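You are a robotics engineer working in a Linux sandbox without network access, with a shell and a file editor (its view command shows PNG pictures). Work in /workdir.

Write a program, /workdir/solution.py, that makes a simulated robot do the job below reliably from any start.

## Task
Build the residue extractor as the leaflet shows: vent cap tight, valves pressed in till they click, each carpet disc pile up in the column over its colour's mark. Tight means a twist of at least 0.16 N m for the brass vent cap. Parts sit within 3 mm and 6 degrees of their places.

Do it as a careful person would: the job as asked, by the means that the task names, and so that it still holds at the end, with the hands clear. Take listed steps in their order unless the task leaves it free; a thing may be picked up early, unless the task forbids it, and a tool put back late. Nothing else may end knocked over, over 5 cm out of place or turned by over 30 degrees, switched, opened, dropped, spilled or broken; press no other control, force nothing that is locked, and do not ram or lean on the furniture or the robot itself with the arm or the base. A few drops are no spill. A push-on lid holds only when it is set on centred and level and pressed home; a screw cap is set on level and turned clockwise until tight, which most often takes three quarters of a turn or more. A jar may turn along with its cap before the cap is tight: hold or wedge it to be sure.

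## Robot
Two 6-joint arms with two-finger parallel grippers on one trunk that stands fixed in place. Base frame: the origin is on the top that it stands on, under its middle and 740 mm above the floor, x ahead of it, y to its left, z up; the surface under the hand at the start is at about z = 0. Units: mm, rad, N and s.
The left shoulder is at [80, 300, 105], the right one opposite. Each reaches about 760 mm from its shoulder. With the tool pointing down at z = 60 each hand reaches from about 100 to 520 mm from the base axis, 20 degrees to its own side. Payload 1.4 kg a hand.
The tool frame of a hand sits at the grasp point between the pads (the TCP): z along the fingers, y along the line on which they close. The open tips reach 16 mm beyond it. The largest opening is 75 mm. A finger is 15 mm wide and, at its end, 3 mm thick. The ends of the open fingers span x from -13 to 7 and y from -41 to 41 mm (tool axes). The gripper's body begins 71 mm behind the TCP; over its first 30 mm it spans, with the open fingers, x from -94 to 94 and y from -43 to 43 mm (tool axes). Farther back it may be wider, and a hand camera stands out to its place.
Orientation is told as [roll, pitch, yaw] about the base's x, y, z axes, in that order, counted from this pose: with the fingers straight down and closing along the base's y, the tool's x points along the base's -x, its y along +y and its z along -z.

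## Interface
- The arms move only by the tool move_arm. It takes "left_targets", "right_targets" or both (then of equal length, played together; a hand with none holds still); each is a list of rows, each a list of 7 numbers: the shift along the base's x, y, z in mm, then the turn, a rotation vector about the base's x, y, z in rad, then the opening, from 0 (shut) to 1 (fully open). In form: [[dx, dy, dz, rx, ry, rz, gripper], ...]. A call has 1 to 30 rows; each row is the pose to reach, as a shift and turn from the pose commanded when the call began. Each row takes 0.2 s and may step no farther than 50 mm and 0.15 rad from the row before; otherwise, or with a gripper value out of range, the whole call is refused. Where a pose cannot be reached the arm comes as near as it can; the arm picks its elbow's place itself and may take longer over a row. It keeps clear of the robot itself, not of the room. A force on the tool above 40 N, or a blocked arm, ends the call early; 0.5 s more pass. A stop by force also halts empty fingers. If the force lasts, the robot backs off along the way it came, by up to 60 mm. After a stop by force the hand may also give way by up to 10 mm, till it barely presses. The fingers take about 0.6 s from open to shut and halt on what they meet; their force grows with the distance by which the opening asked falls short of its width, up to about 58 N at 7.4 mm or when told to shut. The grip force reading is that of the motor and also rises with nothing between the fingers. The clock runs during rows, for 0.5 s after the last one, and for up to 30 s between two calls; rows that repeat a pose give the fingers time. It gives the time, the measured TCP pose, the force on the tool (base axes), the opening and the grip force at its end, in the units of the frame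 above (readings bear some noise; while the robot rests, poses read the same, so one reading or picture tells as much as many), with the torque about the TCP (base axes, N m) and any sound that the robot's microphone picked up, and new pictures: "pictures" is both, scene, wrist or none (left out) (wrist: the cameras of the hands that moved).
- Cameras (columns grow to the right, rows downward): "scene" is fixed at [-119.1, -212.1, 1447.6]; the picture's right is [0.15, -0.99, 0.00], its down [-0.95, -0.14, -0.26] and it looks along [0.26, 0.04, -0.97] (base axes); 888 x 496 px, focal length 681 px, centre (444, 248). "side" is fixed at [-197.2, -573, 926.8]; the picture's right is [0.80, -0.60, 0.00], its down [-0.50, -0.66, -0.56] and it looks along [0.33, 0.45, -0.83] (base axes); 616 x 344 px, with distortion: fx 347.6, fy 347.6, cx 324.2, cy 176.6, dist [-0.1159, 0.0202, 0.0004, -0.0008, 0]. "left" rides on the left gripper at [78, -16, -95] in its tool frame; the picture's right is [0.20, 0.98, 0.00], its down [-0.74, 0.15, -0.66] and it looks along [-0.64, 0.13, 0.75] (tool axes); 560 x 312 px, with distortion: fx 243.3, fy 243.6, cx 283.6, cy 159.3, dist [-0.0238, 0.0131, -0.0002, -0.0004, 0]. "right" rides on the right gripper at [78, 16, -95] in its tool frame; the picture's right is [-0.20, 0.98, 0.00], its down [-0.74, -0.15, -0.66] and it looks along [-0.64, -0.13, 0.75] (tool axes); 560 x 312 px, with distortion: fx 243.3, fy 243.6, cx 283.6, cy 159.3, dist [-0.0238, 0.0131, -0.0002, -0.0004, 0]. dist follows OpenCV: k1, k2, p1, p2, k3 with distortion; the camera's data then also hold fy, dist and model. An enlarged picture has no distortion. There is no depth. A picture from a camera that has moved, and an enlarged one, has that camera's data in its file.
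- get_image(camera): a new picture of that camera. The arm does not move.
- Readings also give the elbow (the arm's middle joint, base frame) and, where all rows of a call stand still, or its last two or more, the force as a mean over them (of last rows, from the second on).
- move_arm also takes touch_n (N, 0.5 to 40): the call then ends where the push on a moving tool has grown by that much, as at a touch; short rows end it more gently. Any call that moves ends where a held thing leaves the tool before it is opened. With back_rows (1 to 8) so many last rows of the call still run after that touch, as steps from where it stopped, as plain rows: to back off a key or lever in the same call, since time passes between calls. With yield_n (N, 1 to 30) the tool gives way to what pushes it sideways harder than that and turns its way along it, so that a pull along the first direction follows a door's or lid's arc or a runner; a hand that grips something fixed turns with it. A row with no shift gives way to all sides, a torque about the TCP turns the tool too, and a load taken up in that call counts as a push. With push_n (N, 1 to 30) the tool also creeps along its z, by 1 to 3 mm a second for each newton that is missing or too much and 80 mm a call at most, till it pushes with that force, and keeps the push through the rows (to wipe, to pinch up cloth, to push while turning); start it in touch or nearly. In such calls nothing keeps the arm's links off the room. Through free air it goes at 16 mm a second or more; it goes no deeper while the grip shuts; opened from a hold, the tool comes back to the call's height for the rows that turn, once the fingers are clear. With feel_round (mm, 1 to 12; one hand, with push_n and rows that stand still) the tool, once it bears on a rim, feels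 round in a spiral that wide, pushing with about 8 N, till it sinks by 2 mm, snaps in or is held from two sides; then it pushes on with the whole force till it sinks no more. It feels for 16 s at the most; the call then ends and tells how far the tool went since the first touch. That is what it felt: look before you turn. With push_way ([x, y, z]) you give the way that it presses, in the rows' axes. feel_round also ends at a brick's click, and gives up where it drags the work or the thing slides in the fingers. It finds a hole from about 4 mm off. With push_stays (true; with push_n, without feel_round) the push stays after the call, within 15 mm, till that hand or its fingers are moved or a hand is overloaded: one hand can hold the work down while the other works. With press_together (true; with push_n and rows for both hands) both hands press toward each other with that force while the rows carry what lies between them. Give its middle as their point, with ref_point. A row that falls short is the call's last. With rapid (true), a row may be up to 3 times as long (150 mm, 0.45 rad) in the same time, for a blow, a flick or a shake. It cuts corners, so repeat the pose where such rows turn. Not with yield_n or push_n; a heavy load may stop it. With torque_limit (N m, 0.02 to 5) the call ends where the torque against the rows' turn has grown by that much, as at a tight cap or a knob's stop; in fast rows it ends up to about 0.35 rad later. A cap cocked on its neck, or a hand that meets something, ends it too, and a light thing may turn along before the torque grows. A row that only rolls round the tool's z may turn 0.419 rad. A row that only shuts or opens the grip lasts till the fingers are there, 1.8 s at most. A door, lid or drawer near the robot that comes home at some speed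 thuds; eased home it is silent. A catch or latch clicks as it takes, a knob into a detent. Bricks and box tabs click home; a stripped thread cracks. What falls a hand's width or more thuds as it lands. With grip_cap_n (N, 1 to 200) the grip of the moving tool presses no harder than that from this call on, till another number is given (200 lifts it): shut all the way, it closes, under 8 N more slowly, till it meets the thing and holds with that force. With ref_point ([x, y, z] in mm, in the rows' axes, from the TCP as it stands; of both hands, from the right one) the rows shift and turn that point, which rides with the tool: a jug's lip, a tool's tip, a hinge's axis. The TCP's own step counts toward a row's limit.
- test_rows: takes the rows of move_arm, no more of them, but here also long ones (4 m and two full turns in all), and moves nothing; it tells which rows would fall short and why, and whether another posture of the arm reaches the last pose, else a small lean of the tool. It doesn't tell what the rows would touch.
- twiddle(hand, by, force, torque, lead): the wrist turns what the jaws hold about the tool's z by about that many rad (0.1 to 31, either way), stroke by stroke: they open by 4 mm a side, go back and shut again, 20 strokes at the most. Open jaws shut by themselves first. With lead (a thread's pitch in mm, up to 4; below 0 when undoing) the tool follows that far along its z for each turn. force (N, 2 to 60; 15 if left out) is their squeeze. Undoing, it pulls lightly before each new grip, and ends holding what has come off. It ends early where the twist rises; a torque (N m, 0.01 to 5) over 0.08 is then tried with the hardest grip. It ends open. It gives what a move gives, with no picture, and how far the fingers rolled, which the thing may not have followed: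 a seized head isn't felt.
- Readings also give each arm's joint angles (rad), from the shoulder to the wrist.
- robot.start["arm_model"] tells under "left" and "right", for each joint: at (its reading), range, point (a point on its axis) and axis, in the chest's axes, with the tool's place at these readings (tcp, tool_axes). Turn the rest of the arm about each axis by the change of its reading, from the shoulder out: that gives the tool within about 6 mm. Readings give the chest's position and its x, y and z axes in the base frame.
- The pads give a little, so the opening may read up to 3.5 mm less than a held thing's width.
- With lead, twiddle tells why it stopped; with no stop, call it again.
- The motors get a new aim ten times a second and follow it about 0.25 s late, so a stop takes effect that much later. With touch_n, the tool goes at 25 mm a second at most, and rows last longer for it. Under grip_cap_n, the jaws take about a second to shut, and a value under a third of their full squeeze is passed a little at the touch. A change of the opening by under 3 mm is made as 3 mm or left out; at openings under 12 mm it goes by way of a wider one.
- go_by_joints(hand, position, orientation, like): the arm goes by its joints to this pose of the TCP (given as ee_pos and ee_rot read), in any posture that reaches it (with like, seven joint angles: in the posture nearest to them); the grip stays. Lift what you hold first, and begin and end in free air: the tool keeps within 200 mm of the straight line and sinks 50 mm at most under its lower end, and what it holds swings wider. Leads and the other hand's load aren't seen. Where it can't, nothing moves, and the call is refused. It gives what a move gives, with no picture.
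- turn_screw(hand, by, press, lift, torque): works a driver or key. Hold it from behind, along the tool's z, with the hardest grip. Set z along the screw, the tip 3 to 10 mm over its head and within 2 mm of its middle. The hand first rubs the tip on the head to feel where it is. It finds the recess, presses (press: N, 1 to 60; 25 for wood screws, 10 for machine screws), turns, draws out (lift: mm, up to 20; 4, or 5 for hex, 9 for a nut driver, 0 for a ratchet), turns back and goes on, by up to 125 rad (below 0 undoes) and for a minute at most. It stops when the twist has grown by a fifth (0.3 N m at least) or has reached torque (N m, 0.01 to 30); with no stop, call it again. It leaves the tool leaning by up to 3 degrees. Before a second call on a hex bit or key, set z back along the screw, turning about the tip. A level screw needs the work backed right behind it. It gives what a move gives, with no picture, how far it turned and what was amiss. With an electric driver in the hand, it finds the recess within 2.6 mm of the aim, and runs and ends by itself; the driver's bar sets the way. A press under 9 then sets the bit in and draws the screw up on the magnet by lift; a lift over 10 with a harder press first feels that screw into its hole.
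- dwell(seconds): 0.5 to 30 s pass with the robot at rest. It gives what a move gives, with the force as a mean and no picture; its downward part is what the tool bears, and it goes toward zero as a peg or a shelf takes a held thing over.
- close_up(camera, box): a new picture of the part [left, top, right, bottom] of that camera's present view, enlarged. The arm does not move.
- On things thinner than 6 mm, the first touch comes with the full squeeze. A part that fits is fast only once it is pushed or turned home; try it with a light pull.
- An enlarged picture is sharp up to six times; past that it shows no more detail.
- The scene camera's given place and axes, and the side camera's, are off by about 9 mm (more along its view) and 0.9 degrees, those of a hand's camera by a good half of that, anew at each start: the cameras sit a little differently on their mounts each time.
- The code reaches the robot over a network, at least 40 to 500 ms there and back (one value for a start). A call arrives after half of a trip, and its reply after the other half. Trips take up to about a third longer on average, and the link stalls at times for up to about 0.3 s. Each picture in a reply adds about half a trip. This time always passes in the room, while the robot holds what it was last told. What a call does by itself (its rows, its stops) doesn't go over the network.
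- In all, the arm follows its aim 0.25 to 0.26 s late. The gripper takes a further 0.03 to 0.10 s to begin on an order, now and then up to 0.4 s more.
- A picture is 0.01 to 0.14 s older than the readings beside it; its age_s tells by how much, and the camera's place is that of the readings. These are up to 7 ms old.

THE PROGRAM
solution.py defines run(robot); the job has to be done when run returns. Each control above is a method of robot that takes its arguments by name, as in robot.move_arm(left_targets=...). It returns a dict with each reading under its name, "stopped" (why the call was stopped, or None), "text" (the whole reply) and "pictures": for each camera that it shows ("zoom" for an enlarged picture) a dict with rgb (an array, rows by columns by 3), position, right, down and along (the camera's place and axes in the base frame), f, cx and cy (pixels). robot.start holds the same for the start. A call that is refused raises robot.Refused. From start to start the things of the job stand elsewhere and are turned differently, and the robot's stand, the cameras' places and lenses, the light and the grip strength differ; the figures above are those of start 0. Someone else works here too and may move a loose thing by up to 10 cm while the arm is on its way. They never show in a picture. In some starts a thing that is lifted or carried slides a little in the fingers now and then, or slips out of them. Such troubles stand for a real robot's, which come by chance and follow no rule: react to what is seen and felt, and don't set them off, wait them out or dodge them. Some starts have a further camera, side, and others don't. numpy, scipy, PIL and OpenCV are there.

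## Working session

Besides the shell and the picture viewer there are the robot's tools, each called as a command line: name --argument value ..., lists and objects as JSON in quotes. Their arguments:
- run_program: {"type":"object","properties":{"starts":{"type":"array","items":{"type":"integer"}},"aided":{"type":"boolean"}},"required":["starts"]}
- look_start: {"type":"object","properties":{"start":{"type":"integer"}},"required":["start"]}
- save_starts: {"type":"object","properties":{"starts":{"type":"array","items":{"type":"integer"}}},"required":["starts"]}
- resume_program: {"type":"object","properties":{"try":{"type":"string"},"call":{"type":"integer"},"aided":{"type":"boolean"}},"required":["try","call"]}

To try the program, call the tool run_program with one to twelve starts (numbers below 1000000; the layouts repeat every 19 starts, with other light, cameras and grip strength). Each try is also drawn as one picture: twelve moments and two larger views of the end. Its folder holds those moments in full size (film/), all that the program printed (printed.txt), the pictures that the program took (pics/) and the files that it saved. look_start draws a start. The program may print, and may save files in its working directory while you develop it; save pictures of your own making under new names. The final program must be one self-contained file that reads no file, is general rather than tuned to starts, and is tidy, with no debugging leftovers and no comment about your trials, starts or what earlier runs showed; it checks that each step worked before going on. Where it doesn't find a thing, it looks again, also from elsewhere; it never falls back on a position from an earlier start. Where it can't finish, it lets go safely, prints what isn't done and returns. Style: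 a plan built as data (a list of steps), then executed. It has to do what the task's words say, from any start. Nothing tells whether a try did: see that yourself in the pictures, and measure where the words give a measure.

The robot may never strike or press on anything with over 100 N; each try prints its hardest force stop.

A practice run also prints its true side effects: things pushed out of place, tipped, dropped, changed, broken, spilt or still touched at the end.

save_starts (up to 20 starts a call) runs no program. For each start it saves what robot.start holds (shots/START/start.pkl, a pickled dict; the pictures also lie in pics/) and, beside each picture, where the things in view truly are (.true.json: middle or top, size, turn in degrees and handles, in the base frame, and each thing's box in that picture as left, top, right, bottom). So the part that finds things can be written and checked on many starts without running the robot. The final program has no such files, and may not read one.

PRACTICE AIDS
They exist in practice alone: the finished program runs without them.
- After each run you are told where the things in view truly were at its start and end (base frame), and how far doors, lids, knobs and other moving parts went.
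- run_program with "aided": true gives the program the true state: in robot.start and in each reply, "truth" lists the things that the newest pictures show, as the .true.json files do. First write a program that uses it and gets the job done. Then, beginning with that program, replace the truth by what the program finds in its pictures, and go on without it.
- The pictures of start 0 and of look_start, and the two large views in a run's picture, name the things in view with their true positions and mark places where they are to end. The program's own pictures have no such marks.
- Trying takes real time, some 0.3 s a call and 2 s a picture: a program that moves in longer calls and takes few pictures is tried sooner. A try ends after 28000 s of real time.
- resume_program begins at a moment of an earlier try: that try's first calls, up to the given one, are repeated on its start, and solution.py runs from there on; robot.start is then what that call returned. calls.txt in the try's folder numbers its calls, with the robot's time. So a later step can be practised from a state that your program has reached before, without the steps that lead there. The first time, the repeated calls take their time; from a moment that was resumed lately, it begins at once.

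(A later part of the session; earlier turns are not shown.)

```bash
cd /workdir; cat src/p5_body.py src/p6_search.py src/p7_hand.py
```

```text
# ------------------------------------------------------- the robot's own body

FULL_OPENING = 75.0
FINGER_TIP, FINGER_FRONT = 15.5, 7.0


def finger_back(z):
    return np.interp(z, (-60, -50, -40, -20, 0, FINGER_TIP), (-96, -90, -66, -42, -20, -6))


def finger_thickness(z):
    return np.interp(z, (-60, -42, -12, FINGER_TIP), (27, 20, 7.7, 2.8))


@lru_cache(maxsize=64)
def finger_shape(opening):
    """The fingers as the hand's own camera sees them, in the tool frame."""
    tip, outer, knee = (5.8, 0.1, 14.3), (6.5, 2.8, 14.9), (6.6, 7.7, -13.4)
    heel, waist = (-6.4, 0.1, 14), [(6.6, 1.4, -13.4), (-29.2, 0.7, -13.4), (-29.2, 5, -13.4)]
    root = list(itertools.product((7, -70), (3, 28), (-62,)))
    shape = Shape().box((-98, 12), (-43, 43), (-86, -61))
    for sign in (-1, 1):
        def placed(*corners):
            return (np.array(corners) + [0, opening / 2, 0]) * [1, sign, 1]
        shape.line(*placed((6.9, 19.7, -43), knee, outer, tip, heel, (-36.3, 0.8, -22)))
        shape.bulk(placed(tip, outer, knee, heel, (-6.4, 2.8, 14), *waist))
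        shape.bulk(placed(knee, *waist, *root))
    return shape


@lru_cache(maxsize=64)
def finger_balls(opening):
    balls = []
    for z in (14, 11, 7.5, 3.5, -1, -6, -12, -19, -28, -38, -50):
        radius = finger_thickness(z) / 2
        back, front = finger_back(z) + radius, FINGER_FRONT - radius
        for x in (back, *spaced([back], [front], 2 * radius + 1)[:, 0]):
            balls += [(x, sign * (opening / 2 + radius), z, radius) for sign in (-1, 1)]
    return np.array(balls)


@lru_cache(maxsize=2)
def palm_balls(side):
    rail = [(x, y, -73, 16) for x in (-85, -64, -43, -22, -1) for y in (-31, -10, 10, 31)]
    motor = [(-44, 0, -105, 34), (-44, 0, -135, 34), (-86, 0, -98, 18), (-44, 0, -166, 40)]
    stalk = [(x, -side * x / 5, -121, 14) for x in (-5, 15, 35, 55)]
    return np.array(rail + motor + stalk + [(84, -17 * side, -108, 22)], float)


def link_balls(frames):
    """Balls along the upper arm (first five) and the forearm."""
    upper = [(0, 0, z, 42) for z in np.linspace(50, 264, 5)]
    fore = [(-60, 0, z, 38) for z in np.linspace(30, 245, 6)]
    return np.vstack([carry_balls(frames[1], np.array(upper)), carry_balls(frames[2], np.array(fore))])


def arm_balls(side, joints, opening):
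    frames = joint_frames(side, joints)
    hand = np.vstack([palm_balls(side), finger_balls(round(opening))[-24:]])
    return np.vstack([link_balls(frames), carry_balls(frames[-1], hand)])


def ball_gap(one, other):
    apart = norm(one[:, None, :3] - other[:, :3], axis=2)
    return float((apart - one[:, 3:] - other[:, 3]).min())


def ball_solids(balls):
    """Solids that enclose the balls."""
    planes = np.repeat(Shape().box((-1, 1), (-1, 1), (-1, 1)).solids.planes, len(balls), axis=0)
    planes[..., 3] = -np.einsum("nfi,ni->nf", planes[..., :3], balls[:, :3]) - balls[:, 3:]
    return Solids(planes, balls * [1, 1, 1, 1.25], np.ones(len(balls), bool))


def stand_shape():
    """The camera post and the turrets of the arms."""
    shape = Shape().turned((47, 0), (47, 22), (30, 22), (30, 350), (30, 500), (30, 900))
    for side in SIDES.values():
        x, y, _ = arm_root(side)
        shape.turned((38, 0), (38, 50), (58, 60), (58, 145), at=(x, y))
    return shape


STAND = stand_shape().solids
# --------------------------------------------------------- searching a picture

RESTING_TILTS = {"valve": (90, 0, 180), "column": (0, 82, 180), "vial": (0, 90),
                 "disc": (0, 180, 90), "cap": (0, 180, 90)}
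COLOURFUL = ("valve", "disc", "cap")
SPOTS = np.array([(x, y, 0.0) for x in range(-20, 800, 20) for y in range(-940, 760, 20)
                  if math.hypot(x - 60, abs(y) - 300) < 720])


def resting(kind, tilt, yaw=0.0):
    """The pose of a part that rests on the table with its middle over the origin."""
    shape, pose = SHAPES[kind], turn(2, yaw) @ turn(1, math.radians(tilt))
    x, y, _ = carry(pose, shape.middle)
    return shifted(pose, (-x, -y, -carry(pose, shape.wires[:, :3])[:, 2].min()))


def overhead(view, spots, height, grain):
    """The view as if its camera looked straight down: a shift on the table is one in it."""
    low, high = spots[:, :2].min(0), spots[:, :2].max(0)
    size = ((high - low) / grain).astype(int) + 1
    flat = np.mgrid[:size[0], :size[1]].T * grain * [1, -1] + [low[0], high[1]]
    pixels, depths = view.project(np.dstack([flat, np.full(flat.shape[:2], height)]))
    source = cv2.GaussianBlur(view.image, (0, 0), 0.4 * grain * view.scale(spots.mean(0)))
    centre = (view.eye[:2] - flat[0, 0]) * [1, -1] / grain + 0.5
    top = View({"rgb": sample(source, pixels), "f": (view.eye[2] - height) / grain, "cx": centre[0], "cy": centre[1]},
               SimpleNamespace(pose=frame(view.eye, np.diag([1.0, -1.0, -1.0]))))
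    top.level(1)[1][~view.inside(pixels) | (depths < 20)] = 0
    return top


def busy_spots(view, spots, kind):
    """Those of the spots near which the picture has edges and, if the part has them, colours."""
    image, ways, _ = view.level(2)
    sign = norm(ways, axis=2) > 0.5
    if kind in COLOURFUL:
        balanced = image / view.camera.white + 1
        sign &= np.ptp(balanced, axis=2) > 0.17 * balanced.max(2)
    size = 2 * int(8 * view.scale(spots.mean(0))) + 1
    share = cv2.blur(sign.astype(np.float32), (size, size))
    return spots[sample(share, view.project(spots + UP * 10)[0][None] / 2)[0] > 0.02]


def likely_poses(view, kind, spots):
    """Resting poses near the spots, those first at which the part's edges match best."""
    shape, found = SHAPES[kind], []
    grain, border = float(np.clip(shape.radius / 28, 0.9, 4)), shape.radius * 1.6 + 25
    for tilt in RESTING_TILTS.get(kind, (0,)):
        height = carry(resting(kind, tilt), shape.middle)[2]
        top = overhead(view, np.vstack([spots - border, spots + border]), height, grain)
        reach = float(np.clip(1.3 * grain * (view.eye[2] - height) / height, 20, 40 * grain))
        circle = np.pi if kind in ("rack", "lid", "plate", "strip") else 2 * np.pi
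        upright = kind in RESTING_TILTS and tilt % 180 == 0
        yaws = np.linspace(0, circle, 1 if upright else int(circle * shape.radius / grain / 4), endpoint=False)
        rests = [resting(kind, tilt, yaw) for yaw in yaws if kind != "leaflet" or math.cos(yaw) > 0.2]
        blocks = (spots - spots.min(0)) // (2 * reach)
        for block in np.unique(blocks, axis=0):
            near = spots[(blocks == block).all(1)]
            place, steps = (near.min(0) + near.max(0)) / 2, int((np.ptp(near, axis=0).max() / 2 + 14) / grain)
            maps = []
            for rest in rests:
                trace = Trace(top, shape, shifted(rest, place), NOTHING, 3.0, 50, cropped=False)
                scores = shift_scores(top.level(1)[1], trace.pixels, trace.normals, steps)
                maps.append(scores * min(1, len(trace) / 25))
            for value, x, y in peaks(np.max(maps, axis=0), 3, 6):
                rest = rests[int(np.argmax([scores[y, x] for scores in maps]))]
                found.append((value, shifted(rest, place + np.array([x - steps, steps - y, 0]) * grain)))
    return [pose for value, pose in sorted(found, key=lambda item: -item[0]) if value > 0.2]


def chroma(colour):
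    return np.asarray(colour, float) / np.mean(colour)


def tint_of(colour):
    """The name of a colour that is given relative to the table around it."""
    name = min(TINTS, key=lambda name: norm(chroma(colour) - chroma(TINTS[name])))
    if name == "grey":
        return "white" if colour.mean() > 1.08 else "dark" if colour.mean() < 0.75 else "grey"
    return name


def colours_at(view, points, blockers):
    """The colours of those of the points that the view can see."""
    pixels, depths = view.project(points)
    seen = view.inside(pixels) & (depths > 20) & ~blockers.hide(points, view.eye)
    return sample(view.smooth, pixels[None])[0][seen] + 1.0


def table_white(view, blockers):
    """The colour cast of a camera, from the greyest spots of the table ahead."""
    colours = colours_at(view, SPOTS[norm(SPOTS - [300, 0, 0], axis=1) < 420], blockers)
    colours = np.vstack([np.ones(3), colours / colours.mean(1, keepdims=True)])
    return np.median(colours[np.argsort(colours.std(1))[:len(colours) * 2 // 3 + 1]], axis=0)


def bare_table(view, blockers):
    """The spots at which a view shows the grey or blue top of the bench, rather than a wall."""
    grid = np.mgrid[-200:780:20, -960:980:20, 0:1][..., 0].T.astype(float)
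    pixels, depths = view.project(grid)
    colours = (sample(view.smooth, pixels) + 1) / view.camera.white
    seen = view.inside(pixels) & (depths > 50)
    seen[seen] = ~blockers.hide(grid[seen], view.eye)
    level = colours.mean(2)
    tints = colours / level[..., None]
    grey = (norm(tints - 1, axis=2) < 0.06) & (level > 0.45 * np.percentile(np.r_[level[seen], 0], 75))
    table = seen & (grey | (tints[..., 2] - tints[..., 0] > 0.3))
    return grid[cv2.erode(table.astype(np.uint8), np.ones((3, 3), np.uint8), borderValue=0) > 0]


def patch_colours(view, shape, pose, blockers):
    """The colour of each patch of a shape; None where too little of it shows."""
    blockers = Solids.join([blockers, shape.solids.moved(pose).grown(-0.5)])
    angles = np.arange(0, 2 * np.pi, 0.15)
    around = np.c_[np.cos(angles), np.sin(angles), 0 * angles] * (shape.radius + 12)
    table = colours_at(view, around + carry(pose, shape.middle) * [1, 1, 0], blockers)
    light = view.camera.white * (np.median(table.mean(1)) if len(table) > 4 else np.median(view.smooth[::8, ::8]))
    found = []
    for spots, _ in shape.patches:
        points, normals = carry(pose, spots[:, :3]), spots[:, 3:] @ pose[:3, :3].T
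        facing = normals @ unit(view.eye - points.mean(0)) > 0.4
        colours = colours_at(view, points[facing], blockers) if facing.any() else []
        found.append(np.median(colours, axis=0) / light if len(colours) >= 8 else None)
    return found


def has_its_colours(view, shape, pose, blockers):
    colours = patch_colours(view, shape, pose, blockers)
    right = [tint_of(colour) in tints for colour, (_, tints) in zip(colours, shape.patches) if colour is not None]
    return any(right) and all(right)
# ------------------------------------------------------------ driving an arm

WEIGHTS = {"rack": 0.8, "lid": 1.6, "cap": 0.4}


class Trouble(Exception):
    """A step that did not go as it should."""


class Hand:
    """One arm with its gripper and camera.

    The joints stick and trail their aim. So the aim leads each joint by its
    friction band while it moves, and returns to the band's middle at rest.
    """

    BAND = np.array([0.009, 0.018, 0.019, 0.02, 0.019, 0.014])
    RESPONSE = np.array([0.38, 0.55, 0.55, 0.33, 0.33, 0.38])
    STIFFNESS = np.array([80.0, 80.0, 80.0, 10.0, 10.0, 10.0]) * 1000

    def __init__(self, cell, name):
        self.cell, self.name, self.side = cell, name, SIDES[name]
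        start = cell.robot.start
        self.wrist = Wrist(cell.filter, self.side, self.read_joints(start))
        self.camera = Node(cell.filter, camera_pose(start["pictures"][name]),
                           [4.5] * 3 + [0.005] * 3, self.wrist, (0, 0, 0))
        self.lens = View(start["pictures"][name], self.camera)
        self.leads = np.array([-self.BAND, self.BAND])
        self.aim, self.squeeze = None, None
        self.load, self.load_width = None, 0.0
        self.read(start)
        self.grip = self.opening

    def read_joints(self, reply):
        """Joint angles, from their coarse readings sharpened by the tool's pose."""
        a, b, _, c, d, e, f = reply[self.name + "_joint angles"]
        joints = np.array([-self.side * a, b, c, d, -self.side * (e - np.pi / 2), -self.side * f])
        axes = Rotation.from_euler("xyz", reply[self.name + "_ee_rot"]).as_matrix() @ FINGERS_DOWN
        told, pose = frame(reply[self.name + "_ee_pos"], axes), tool_pose(self.side, joints)
        weights = np.repeat([0.006, 1.0], 3)
        slopes = joint_twists(self.side, joints, pose[:3, 3]) * weights[:, None]
        miss = twist_between(pose, told, pose[:3, 3]) * weights
        return joints + np.linalg.solve(slopes.T @ slopes + np.eye(6), slopes.T @ miss)

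    def read(self, reply):
        self.wrist.read(self.read_joints(reply))
        self.opening = float(reply[self.name + "_opening"])

    @property
    def pose(self):
        return self.wrist.pose

    @property
    def joints(self):
        return self.wrist.angles

    @property
    def sag(self):
        return self.sag_at(self.joints)

    def sag_at(self, joints):
        if not self.load:
            return np.zeros(6)
        return self.bias(joints, UP * WEIGHTS.get(self.load.kind, 0.1), carry(self.load.local, self.load.middle))

    @property
    def rest_aim(self):
        return self.wrist.joints + self.leads.mean(0) + self.sag

    def take_aim(self):
        """Tells the arm to stay where it is, after which its aim is known."""
        self.aim = self.rest_aim
        pose = tool_pose(self.side, self.aim)
        angles = Rotation.from_matrix(pose[:3, :3] @ FINGERS_DOWN).as_euler("xyz")
        self.cell.call("go_by_joints", hand=self.name, position=pose[:3, 3].tolist(),
                       orientation=angles.tolist())

    def send(self, aims, **options):
        """Runs through the joint aims, a row each, split where a row is too long."""
        if self.aim is None:
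            self.take_aim()
        stops, last = [], tool_pose(self.side, self.aim)
        for start, end in zip([self.aim, *aims], aims):
            for count in itertools.count(1):
                part = [start + (end - start) * (i + 1) / count for i in range(count)]
                poses = [tool_pose(self.side, aim) for aim in part]
                steps = np.array([twist_between(a, b, a[:3, 3]) for a, b in zip([last, *poses], poses)])
                if norm(steps[:, :3], axis=1).max() < 48 and norm(steps[:, 3:], axis=1).max() < 0.145:
                    break
            stops, last = stops + list(zip(part, poses)), poses[-1]
        if self.squeeze:
            options["grip_cap_n"] = self.squeeze
        for first in range(0, len(stops), 30):
            batch, origin = stops[first:first + 30], tool_pose(self.side, self.aim)
            rows = [[*twist_between(origin, pose, origin[:3, 3]).tolist(), min(1.0, self.grip / FULL_OPENING)]
                    for _, pose in batch]
            reply = self.cell.call("move_arm", **{self.name + "_targets": rows}, **options)
            self.aim = batch[-1][0]
            if reply["stopped"]:
                self.aim = self.wrist.joints
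                raise Trouble(f"the {self.name} arm was stopped: {reply['stopped']}")
        return reply

    def bias(self, joints, force, point=(0, 0, 0)):
        """The shift of the aim that makes a point in the tool frame push with a force."""
        place = carry(tool_pose(self.side, joints), point)
        return joint_twists(self.side, joints, place)[:3].T @ force / self.STIFFNESS

    def glide(self, path, hold=3, free=True, force=None, point=(0, 0, 0), relax=True):
        """Follows true joint angles and comes to rest at the last of them."""
        path = [self.wrist.reading_for(joints) for joints in path]
        aims, way, last = [], np.zeros(6), self.wrist.joints
        for joints in path:
            moving = np.abs(joints - last) > 0.0008
            way, last = np.where(moving, np.sign(joints - last), way), np.where(moving, joints, last)
            aims.append(joints + self.leads.mean(0) + way * (self.leads[1] - self.leads[0]) / 2)
        aims += [aims[-1]] * (hold - 1) + [path[-1] + self.leads.mean(0)] * relax
        if force is not None:
            aims = [aim + self.bias(aim, force, point) for aim in aims]
        reply = self.send([aim + self.sag_at(aim) for aim in aims])
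        if free and hold >= 3:
            self.learn(way, 0.45 * np.clip(path[-1] - self.wrist.joints, -0.012, 0.012))
        return reply

    def line(self, target, step=8.0):
        """Joint angles along the straight line to a tool pose."""
        start = self.pose
        twists = spaced(np.zeros(6), twist_between(start, target, start[:3, 3]), [step] * 3 + [step / 120] * 3)
        path = solve_joints(self.side, np.array([nudged(start, twist, start[:3, 3]) for twist in twists]))
        if joint_room(path).min() < 0:
            raise Trouble(f"the {self.name} arm cannot keep to a straight line")
        return path

    def pulse(self, change):
        """A brief tug that moves stuck joints by a small, bounded amount."""
        way, before = np.sign(change), self.wrist.joints
        tug = np.where(way > 0, self.leads[1], self.leads[0]) + way * 0.003 + change / self.RESPONSE
        self.send([np.where(way != 0, before + self.sag + tug, self.rest_aim), self.rest_aim + change])
        short = (change - (self.wrist.joints - before)) / self.RESPONSE
        self.learn(way, 0.7 * np.clip(short, -0.016, 0.016))

    def learn(self, way, shift):
        """Shifts the edges of the friction bands that the joints just ran on."""
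        self.leads += shift * np.array([way < 0, way > 0]) + 0.4 * shift * np.array([way > 0, way < 0])
        middle, half = self.leads.mean(0), (self.leads[1] - self.leads[0]) / 2
        self.leads = np.clip(middle, -0.04, 0.04) + np.outer([-1, 1], np.clip(half, 0.6 * self.BAND, 1.7 * self.BAND))

    def small_step(self, point, twist, scales):
        """The joint change for a small twist about a point. It moves as few joints
        as it can, since each one that comes unstuck lands a little off."""
        slopes = scales @ joint_twists(self.side, self.joints, point)
        wanted, best = scales @ twist, (math.inf, None)
        for used in map(np.array, itertools.product((0, 1), repeat=6)):
            part = slopes * used
            change = np.linalg.solve(part.T @ part + np.eye(6) * 100, part.T @ wanted)
            cost = np.sum((part @ change - wanted) ** 2) + np.sum((part * (0.0007 + 0.2 * np.abs(change))) ** 2)
            best = min(best, (cost + 100 * change @ change, change), key=lambda item: item[0])
        return best[1]

    def steer(self, miss, scales, tries=7):
        """Nudges the arm till the scaled twist that miss() gives is within one.
        Tells whether it had to move at all."""
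        for attempt in range(tries):
            point, twist = miss()
            if np.abs(scales @ twist).max() < 1:
                return attempt > 0
            change = self.small_step(point, twist, scales)
            if np.abs(change).max() > 0.016:
                self.glide([self.joints + change])
            elif change.any():
                self.pulse(change)
        return True

    def set_fingers(self, opening, squeeze=None):
        self.grip, self.squeeze = opening, squeeze or self.squeeze
        if self.aim is None:
            self.take_aim()
        return self.send([self.aim] * 2)
```

```bash
cd /workdir; cat src/p8_planner.py src/p9_cell.py
```

```text
# ---------------------------------------------------------------- planning

class Room:
    """A convex outline on the table, within which there is known to be no wall."""

    def __init__(self):
        self.corners, self.walls = np.zeros((0, 2)), None

    def widen(self, places, radius=0.0):
        ways = np.array([(math.cos(angle), math.sin(angle)) for angle in np.arange(16) * np.pi / 8])
        rims = np.asarray(places)[:, None, :2] + np.reshape(radius, (-1, 1, 1)) * ways
        hull = ConvexHull(np.vstack([self.corners, *rims]))
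        self.corners, self.walls = hull.points[hull.vertices], hull.equations

    def clearance(self, balls):
        return 25.0 - (balls[:, :2] @ self.walls[:, :2].T + self.walls[:, 2] + balls[:, 3:]).max()


class Space:
    """What one arm has to keep clear of."""

    def __init__(self, cell, hand, without=(), ceiling=0.0):
        self.side, self.ground, self.room = hand.side, ceiling, cell.room
        self.solids = Solids.join([STAND] + [thing.solids for thing in cell.things
                                             if thing not in without and thing is not hand.load])
        other = cell.other(hand)
        self.other = arm_balls(other.side, other.joints, other.opening)

    def clearance(self, joints, opening, load=None, limit=25.0, floor=True):
        """Room around the arm, with a load given as balls in the tool frame."""
        frames = joint_frames(self.side, joints)
        fingers = carry_balls(frames[-1], finger_balls(round(opening)))
        palm, links = carry_balls(frames[-1], palm_balls(self.side)), link_balls(frames)
        groups = [fingers, palm, links[4:]] + ([] if load is None else [carry_balls(frames[-1], load)])
        room = min(limit, ball_gap(np.vstack([palm[::3], links[3:]]), self.other) - 25,
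                   ball_gap(palm, links[:5]), self.room.clearance(np.vstack(groups)))
        for balls in groups:
            if floor or balls is palm:
                room = min(room, (balls[:, 2] - balls[:, 3]).min() - self.ground)
            if room > 0:
                room = self.solids.clearance(balls, room)
        return room

    def route(self, start, goal, opening, load=None):
        """Joint waypoints from start to goal, well clear of everything, or None."""
        if joint_room(goal) < 0:
            return None
        ends = [(tool_pose(self.side, joints)[:3, 3], self.clearance(joints, opening, load))
                for joints in (start, goal)]

        @lru_cache(maxsize=None)
        def is_clear(a, b, margin):
            for joints in spaced(a, b, (0.03, 0.035, 0.04, 0.06, 0.08, 0.15)):
                place = tool_pose(self.side, joints)[:3, 3]
                need = min(margin, *(room - 2 + 0.15 * norm(place - end) for end, room in ends))
                if joint_room(joints) < 0 or self.clearance(joints, opening, load, margin) < need:
                    return False
            return True

        def raised(joints):
            yield joints
            for lift in (0.12, 0.25, 0.45, 0.7):
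                yield joints - np.eye(6)[1] * lift
                yield np.clip(joints + lift * np.array([0, -1.2, 0.5, 0.2, 0, 0]), JOINT_LOW + 0.1, JOINT_HIGH - 0.1)

        routes = [[start, a, b, goal] for a in raised(start) for b in raised(goal)]
        routes += [[start, a, np.r_[a[0], FOLDED[1:]], np.r_[b[0], FOLDED[1:]], b, goal]
                   for _, a, b, _ in routes]
        routes.sort(key=lambda way: norm(np.diff(way, axis=0) * [1, 1, 1, 0.6, 0.6, 0.4], axis=1).sum())
        for margin in (24.0, 10.0):
            for way in routes:
                legs = [(tuple(a), tuple(b)) for a, b in zip(way, way[1:]) if norm(b - a) > 1e-6]
                if all(is_clear(a, b, margin) for a, b in sorted(legs, key=lambda leg: math.dist(*leg))):
                    return [np.array(b) for _, b in legs]
        return None


FOLDED = np.array([0.0, -0.55, 2.15, 0.9, 0.0, 0.0])
PARKED, PARTS_HEIGHT = 0.6, 75.0


def vantages(hand, point):
    """Joint angles from which a hand's camera sees a point past the fingers, its places, and costs."""
    mount = inverse(hand.camera.local)
    cameras = np.array([
        frame(point) @ turn(2, bearing) @ turn(1, math.radians(dip)) @ turn(0, roll) @ frame((-distance, 0, 0))
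        @ frame(axes=[[0, 0, 1], [-1, 0, 0], [0, -1, 0]]) @ turn(0, -0.22)
        for bearing in np.arange(0, 6.28, 0.35) for dip in (35, 48, 61, 74, 87)
        for roll in np.arange(0, 6.28, 0.524) for distance in (250, 320, 400, 500)])
    joints, eyes = solve_joints(hand.side, cameras @ mount), cameras[:, :3, 3]
    sights = eyes - point
    costs = posture_cost(joints) + 0.15 * np.abs(joints - hand.joints).max(1) + norm(sights, axis=1) / 400
    costs += 4 * np.maximum(0, 0.86 - sights[:, 2] / norm(sights, axis=1))
    costs[(cameras @ mount)[:, 2, 3] < PARTS_HEIGHT + 40] = math.inf
    return joints, eyes, np.nan_to_num(costs, nan=math.inf, posinf=math.inf)


@dataclass(frozen=True)
class Hold:
    """A place on a part where the pads can bear, about an axis along its z."""
    width: float
    span: tuple
    heights: tuple
    leans: range
    depths: tuple = (12.5, 9.0)
    at: tuple = (0, 0)
    turns: tuple = (0,)
    cost: float = 0.0


ALL_ROUND = tuple(range(0, 360, 15))
HOLDS = {
    "cap": [Hold(27.4, (0, 15), (10,), range(-56, 180, 8))],
    "vial": [Hold(22, (0, 56), (50, 45), range(-56, 100, 8))],
    "valve": [Hold(19, (11, 34), (27, 23), range(-96, 140, 8))],
    "column": [Hold(28.8, (54.6, CUP_RIM), (60.5,), range(-96, 140, 8))],
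    "disc": [Hold(19.5, (0, 13), (10, 7), range(-176, 180, 8), (13.5, 11.5))],
    "rack": [Hold(5.6, (30, 61.7), (53,), range(-32, 48, 8), (9.0,), turns=(90,)),
             Hold(26.8, (30, 61.7), (53,), range(-32, 48, 8), (9.0,), cost=0.6)],
    "lid": [Hold(27.6, (13.5, 27.7), (22, 24), range(-32, 48, 8), (12.5, 10.5))],
}


@dataclass
class Grip:
    """The tool's pose in the frame of the part that it holds."""
    pose: np.ndarray
    width: float
    cost: float = 0.0

    @property
    def lean(self):
        return math.atan2(-self.pose[2, 0], -self.pose[2, 2])


def pad_contact(tool, hold):
    """The length of the held axis that lies on the pads, allowing for a miss."""
    heights = np.arange(*hold.span, 0.5)
    x, _, z = carry(inverse(tool), np.c_[np.tile(hold.at, (len(heights), 1)), heights]).T
    return min(0.5 * np.sum((z + dz < FINGER_TIP) & (z + dz > -8) & (x + dx < FINGER_FRONT)
                            & (x + dx > np.maximum(finger_back(z + dz), -13)))
               for dx, dz in ((1.2, 0), (-1.2, 0), (0, 1.2)))


@lru_cache(maxsize=None)
def grips_of(kind):
    grips, solids = [], SHAPES[kind].solids
    for hold in HOLDS[kind]:
        for height, lean, depth, spin in itertools.product(hold.heights, hold.leans, hold.depths, hold.turns):
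            pad = (max(-3, (FINGER_FRONT + finger_back(depth)) / 2), 0, depth)
            tool = (frame((*hold.at, height)) @ turn(2, math.radians(spin)) @ turn(1, -math.radians(lean))
                    @ frame(axes=FINGERS_DOWN) @ inverse(frame(pad)))
            body = np.vstack([finger_balls(round(hold.width + 8)), palm_balls(1), palm_balls(-1)])
            contact = pad_contact(tool, hold)
            if contact >= 3.5 and solids.clearance(carry_balls(tool, body)) > 1:
                grips.append(Grip(tool, hold.width, hold.cost + 0.08 * max(0, 12 - contact)))
    return grips


def symmetries(kind):
    return np.array([turn(2, math.radians(a)) for a in ((0, 180) if kind in ("rack", "lid") else ALL_ROUND)])


def posture_cost(joints):
    room = joint_room(joints)
    cost = (8 * np.maximum(0, 0.3 - room) ** 2 + 0.25 * joints[..., 4] ** 2 + 0.06 * joints[..., 5] ** 2
            + 2 * np.maximum(0, 0.9 - joints[..., 2]) ** 2)
    return np.where(room > 0.08, cost, math.inf)


@dataclass
class Stance:
    """The tool at a part, the offset from which it comes in, and the fingers' opening."""
    cost: float = math.inf
    pose: np.ndarray = None
    offset: np.ndarray = None
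    opening: float = 0.0


class Berth:
    """The ways in which one arm can hold a part at one pose, and come straight off it."""

    def __init__(self, space, kind, pose, grips, rise, gaps, spins=None):
        self.space, self.grips, self.rise, self.gaps = space, grips, rise, gaps
        spins = symmetries(kind) if spins is None else spins
        self.tools = pose @ spins @ np.array([grip.pose for grip in grips])[:, None]
        self.joints = solve_joints(space.side, self.tools)
        above = solve_joints(space.side, shifted(self.tools, UP * rise))
        self.rough = np.maximum(posture_cost(self.joints), posture_cost(above))
        for index, grip in enumerate(grips):
            tips = finger_balls(round(grip.width + 2 * gaps[-1]))[:20]
            for balls, least in ((tips, 0.8), (palm_balls(space.side), 2.0)):
                lowest = (self.tools[index, :, 2, :3] @ balls[:, :3].T - balls[:, 3]).min(1)
                self.rough[index, lowest + self.tools[index, :, 2, 3] < least] = math.inf
        self.rough[np.abs(above - self.joints).max(-1) > 1.0] = math.inf
        self.found = {}

    def stance(self, index):
        if index not in self.found:
            best = Stance()
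            for spin in np.argsort(self.rough[index]):
                if self.rough[index, spin] >= best.cost - 0.15:
                    break
                for rank, gap in enumerate(self.gaps):
                    opening = self.grips[index].width + 2 * gap
                    cost = self.rough[index, spin] + 0.5 * rank + self.crowding(self.tools[index, spin], opening)
                    if cost < best.cost:
                        best = Stance(cost, self.tools[index, spin], UP * self.rise, opening)
                    if best.cost < self.rough[index, spin] + 0.5 * (rank + 1):
                        break
            self.found[index] = best
        return self.found[index]

    def crowding(self, tool, opening):
        room = 9.0
        for height in (0, *spaced([0], [self.rise], 12)[:, 0]):
            joints = solve_joints(self.space.side, shifted(tool, UP * height))
            room = self.space.clearance(joints, opening, limit=room, floor=False)
            if not room > 0.8:
                return math.inf
        return 3.0 * (1 - room / 9) ** 2


def best_carry(source, target, bound=math.inf):
    """The cheapest grip that suits both berths: cost, grip and the two stances."""
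    best = (bound, None, None, None)
    rough = source.rough.min(1) + target.rough.min(1) + [grip.cost for grip in source.grips]
    for index in np.argsort(rough):
        if not rough[index] < best[0] - 0.2:
            break
        grip = source.grips[index]
        cost = grip.cost + target.stance(index).cost
        if cost + source.rough[index].min() < best[0]:
            cost += source.stance(index).cost
            if cost < best[0]:
                best = (cost, grip, source.stance(index), target.stance(index))
    return best
# -------------------------------------------------------------- the work cell

LEAST_MERIT = {"vial": 0.33, "base": 0.36, "plate": 0.36, "strip": 0.45}
DOUBT = np.array([4.0, 4.0, 4.0, 0.04, 0.04, 0.04])


class Thing(Node):
    """A part or a fixture on the table, and the directions from which it has been seen."""

    def __init__(self, estimator, kind, pose, sigmas):
        self.kind, self.sights, self.misses, self.pile = kind, [], 0, None
        super().__init__(estimator, pose, sigmas, None, self.shape.middle)

    @property
    def shape(self):
        return SHAPES[self.kind]

    @property
    def solids(self):
        return self.shape.solids.moved(self.pose)

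    @property
    def points(self):
        return carry(self.pose, self.shape.balls[:, :3])

    @property
    def small(self):
        return self.kind in RESTING_TILTS

    @property
    def confirmed(self):
        """Whether it has been seen from two sides, once from near by."""
        return any(angle_between(a, b) > 0.3 and min(norm(a), norm(b)) < 560
                   for a, b in itertools.combinations(self.sights, 2))


class Cell:
    """The robot, its cameras and what is known of the things around it."""

    def __init__(self, robot):
        self.robot, self.filter, self.room, self.sounds = robot, Filter(), Room(), ""
        self.things = [Thing(self.filter, "foot", frame(arm_root(side) * [1, 1, 0]), [0.6] * 3 + [0.003] * 3)
                       for side in SIDES.values()]
        self.hands = [Hand(self, name) for name in SIDES]
        self.lenses = {hand.name: hand.lens for hand in self.hands}
        self.fixed = [name for name in ("scene", "side") if name in robot.start["pictures"]]
        for name in self.fixed:
            picture = robot.start["pictures"][name]
            self.lenses[name] = View(picture, Node(self.filter, camera_pose(picture), [7, 7, 10] + [0.012] * 3))
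        for lens in self.lenses.values():
            lens.camera.white = table_white(lens, self.blockers(lens))
        for hand in self.hands:
            balls = np.vstack([arm_balls(hand.side, hand.joints, hand.opening), np.r_[arm_root(hand.side), 200]])
            self.room.widen(balls, balls[:, 3])

    def other(self, hand):
        return self.hands[1 - self.hands.index(hand)]

    def all_of(self, *kinds):
        return [thing for thing in self.things if thing.kind in kinds]

    def call(self, name, **arguments):
        try:
            reply = getattr(self.robot, name)(**arguments)
        except self.robot.Refused as refusal:
            raise Trouble(f"{name} was refused: {refusal}") from None
        self.sounds += "".join(line for line in reply["text"].splitlines() if line.startswith("heard"))
        for hand in self.hands:
            if hand.name + "_ee_pos" in reply:
                hand.read(reply)
        return reply

    def picture(self, name, box=None):
        if box is None:
            return View(self.call("get_image", camera=name)["pictures"][name], self.lenses[name].camera)
        reply = self.call("close_up", camera=name, box=[float(edge) for edge in box])
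        return View(reply["pictures"]["zoom"], self.lenses[name].camera)

    def zoom(self, name, points, margin=0.0):
        """A picture enlarged to hold the points and a margin (mm) around them."""
        lens = self.lenses[name]
        pixels = np.clip(lens.project(points)[0], 0, lens.size)
        pad = margin * lens.scale(np.mean(points, 0))
        share = np.clip(((np.ptp(pixels, axis=0) + 2 * pad) / lens.size).max(), 0.18, 1)
        half = lens.size * share / 2
        middle = np.clip((pixels.min(0) + pixels.max(0)) / 2, half, lens.size - half)
        box = np.clip(np.r_[middle - half, middle + half], 0, np.tile(lens.size, 2))
        return self.picture(name, box if share < 0.85 else None)

    def blockers(self, view, but=(), slack=0.0):
        """The solids that may stand between a camera and some things."""
        groups = [STAND.pick(STAND.heights(view.eye[None]).max(0)[:, 0] > 100).grown(slack / 2)]
        groups += [thing.solids.grown(0.3) for thing in self.things if thing not in but]
        for hand in self.hands:
            if hand.camera is view.camera:
                opening = round(max(hand.opening, hand.load_width), 1)
                groups.append(finger_shape(opening).solids.moved(hand.pose).grown(0.7))
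                groups.append(ball_solids(link_balls(joint_frames(hand.side, hand.joints))[:8]))
            else:
                groups.append(ball_solids(arm_balls(hand.side, hand.joints, hand.opening)).grown(slack))
        return Solids.join(groups)

    def share_in_sight(self, view, thing):
        """How much of a thing's outline a view has in sight."""
        whole = Trace(view, thing.shape, thing.pose, NOTHING, 2.0, 100, cropped=False)
        seen = view.inside(whole.pixels) & ~self.blockers(view, [thing]).hide(whole.points, view.eye)
        return seen.sum() / max(len(whole), 20)

    def fit(self, view, thing, doubt=0.0):
        prior = self.filter.relation(thing, view.camera, thing.centre)[1] + np.diag(np.square(doubt * DOUBT))
        return fit_shape(view, thing.shape, thing.pose, prior, self.blockers(view, [thing]))

    def observe(self, view, thing, least=0.0):
        """Fits a thing in a view. A convincing fit goes into the filter, and its merit is returned.
        If a wider search does clearly better, the filter was too sure of itself."""
        near, wide = self.fit(view, thing), self.fit(view, thing, 1.0)
        fit = wide if wide.merit > max(near.merit + 0.07, 0.44) else near
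        if fit.merit < max(least, LEAST_MERIT.get(thing.kind, 0.4)) or fit.count < 25 or fit.surprise > 45:
            return 0.0
        if fit is wide:
            self.filter.loosen(thing.slot, np.minimum(thing.sigmas, DOUBT))
            if view.camera.parent:
                view.camera.parent.loosen()
        self.filter.absorb(thing, view.camera, thing.shape, fit)
        thing.sights = thing.sights[-12:] + [view.eye - thing.centre]
        return fit.merit

    def take_bearings(self, view):
        """Corrects a camera by the large things in its view: all at once, then the clearest first."""
        shares = {thing: self.share_in_sight(view, thing) for thing in self.things if not thing.small}
        order = sorted((thing for thing in shares if shares[thing] > 0.3),
                       key=lambda thing: (thing.kind in ("foot", "strip", "leaflet"), -shares[thing]))
        if len(order) > 1:
            group, anchor = Group(order), order[0]
            prior = self.filter.relation(anchor, view.camera, carry(anchor.pose, group.middle))[1]
            if np.trace(prior[:3, :3]) > 16:
                fit = fit_shape(view, group, anchor.pose, 1.5 * prior, self.blockers(view, order), 5)
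                if fit.merit > 0.25 and fit.count > 50:
                    self.filter.absorb(anchor, view.camera, group, fit, 3.0)
        return [thing for thing in order if self.observe(view, thing)]

    def find_fingers(self, hand, view):
        """Corrects the mount of a hand's camera by where it sees the fingers."""
        shape = finger_shape(round(hand.opening, 1))
        prior = self.filter.relation(hand.wrist, hand.camera, carry(hand.pose, shape.middle))[1]
        fit = fit_shape(view, shape, hand.pose, prior, NOTHING)
        if fit.support > 0.6:
            self.filter.absorb(hand.wrist, hand.camera, shape, fit)

    def travel(self, hand, goal, opening=None, ceiling=0.0):
        """Takes the arm through free air to the given joint angles."""
        load = hand.load and carry_balls(hand.load.local, hand.load.shape.balls)
        width = hand.opening if hand.load else max(hand.opening, opening or 0)
        way = Space(self, hand, ceiling=ceiling).route(hand.joints, goal, width, load)
        if way is None:
            raise Trouble(f"no free path for the {hand.name} arm")
        if opening is not None:
            hand.grip = opening
        path = [hand.joints]
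        for joints in way:
            path += list(spaced(path[-1], joints, 0.11))
            path.insert(-1, joints + 0.25 * (path[-2] - joints))
        hand.glide(path[1:] or [goal])

    def parking(self, hand, swivel=PARKED):
        """The folded posture that is turned outward as far as asked, or as the walls allow."""
        for angle in np.arange(swivel, -0.6, -0.1):
            joints = np.r_[hand.side * angle, FOLDED[1:]]
            if self.room.clearance(arm_balls(hand.side, joints, FULL_OPENING)) > 25:
                break
        return joints

    def park(self, hand, swivel=PARKED):
        goal = self.parking(hand, swivel)
        if np.abs(hand.joints - goal).max() > 0.11:
            self.travel(hand, goal, ceiling=PARTS_HEIGHT)

    def face(self, hand, point, preference=None, ceiling=PARTS_HEIGHT):
        """Takes a hand to where its camera has a clear look at a point. Tells whether it could."""
        space, other = Space(self, hand, ceiling=ceiling), self.other(hand)
        screens = Solids.join([space.solids, ball_solids(arm_balls(other.side, other.joints, other.opening))])
        joints, eyes, costs = vantages(hand, point)
        costs = costs + (preference(joints, eyes) if preference else 0)
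        tried = 0
        for index in np.argsort(costs)[:400]:
            target = point + unit(eyes[index] - point) * 35
            if (tried < 3 and costs[index] < math.inf and not screens.hide(target[None], eyes[index])[0]
                    and space.clearance(joints[index], FULL_OPENING) > 20):
                tried += 1
                if space.route(hand.joints, joints[index], FULL_OPENING):
                    self.travel(hand, joints[index], FULL_OPENING, ceiling)
                    return True
        return False
```

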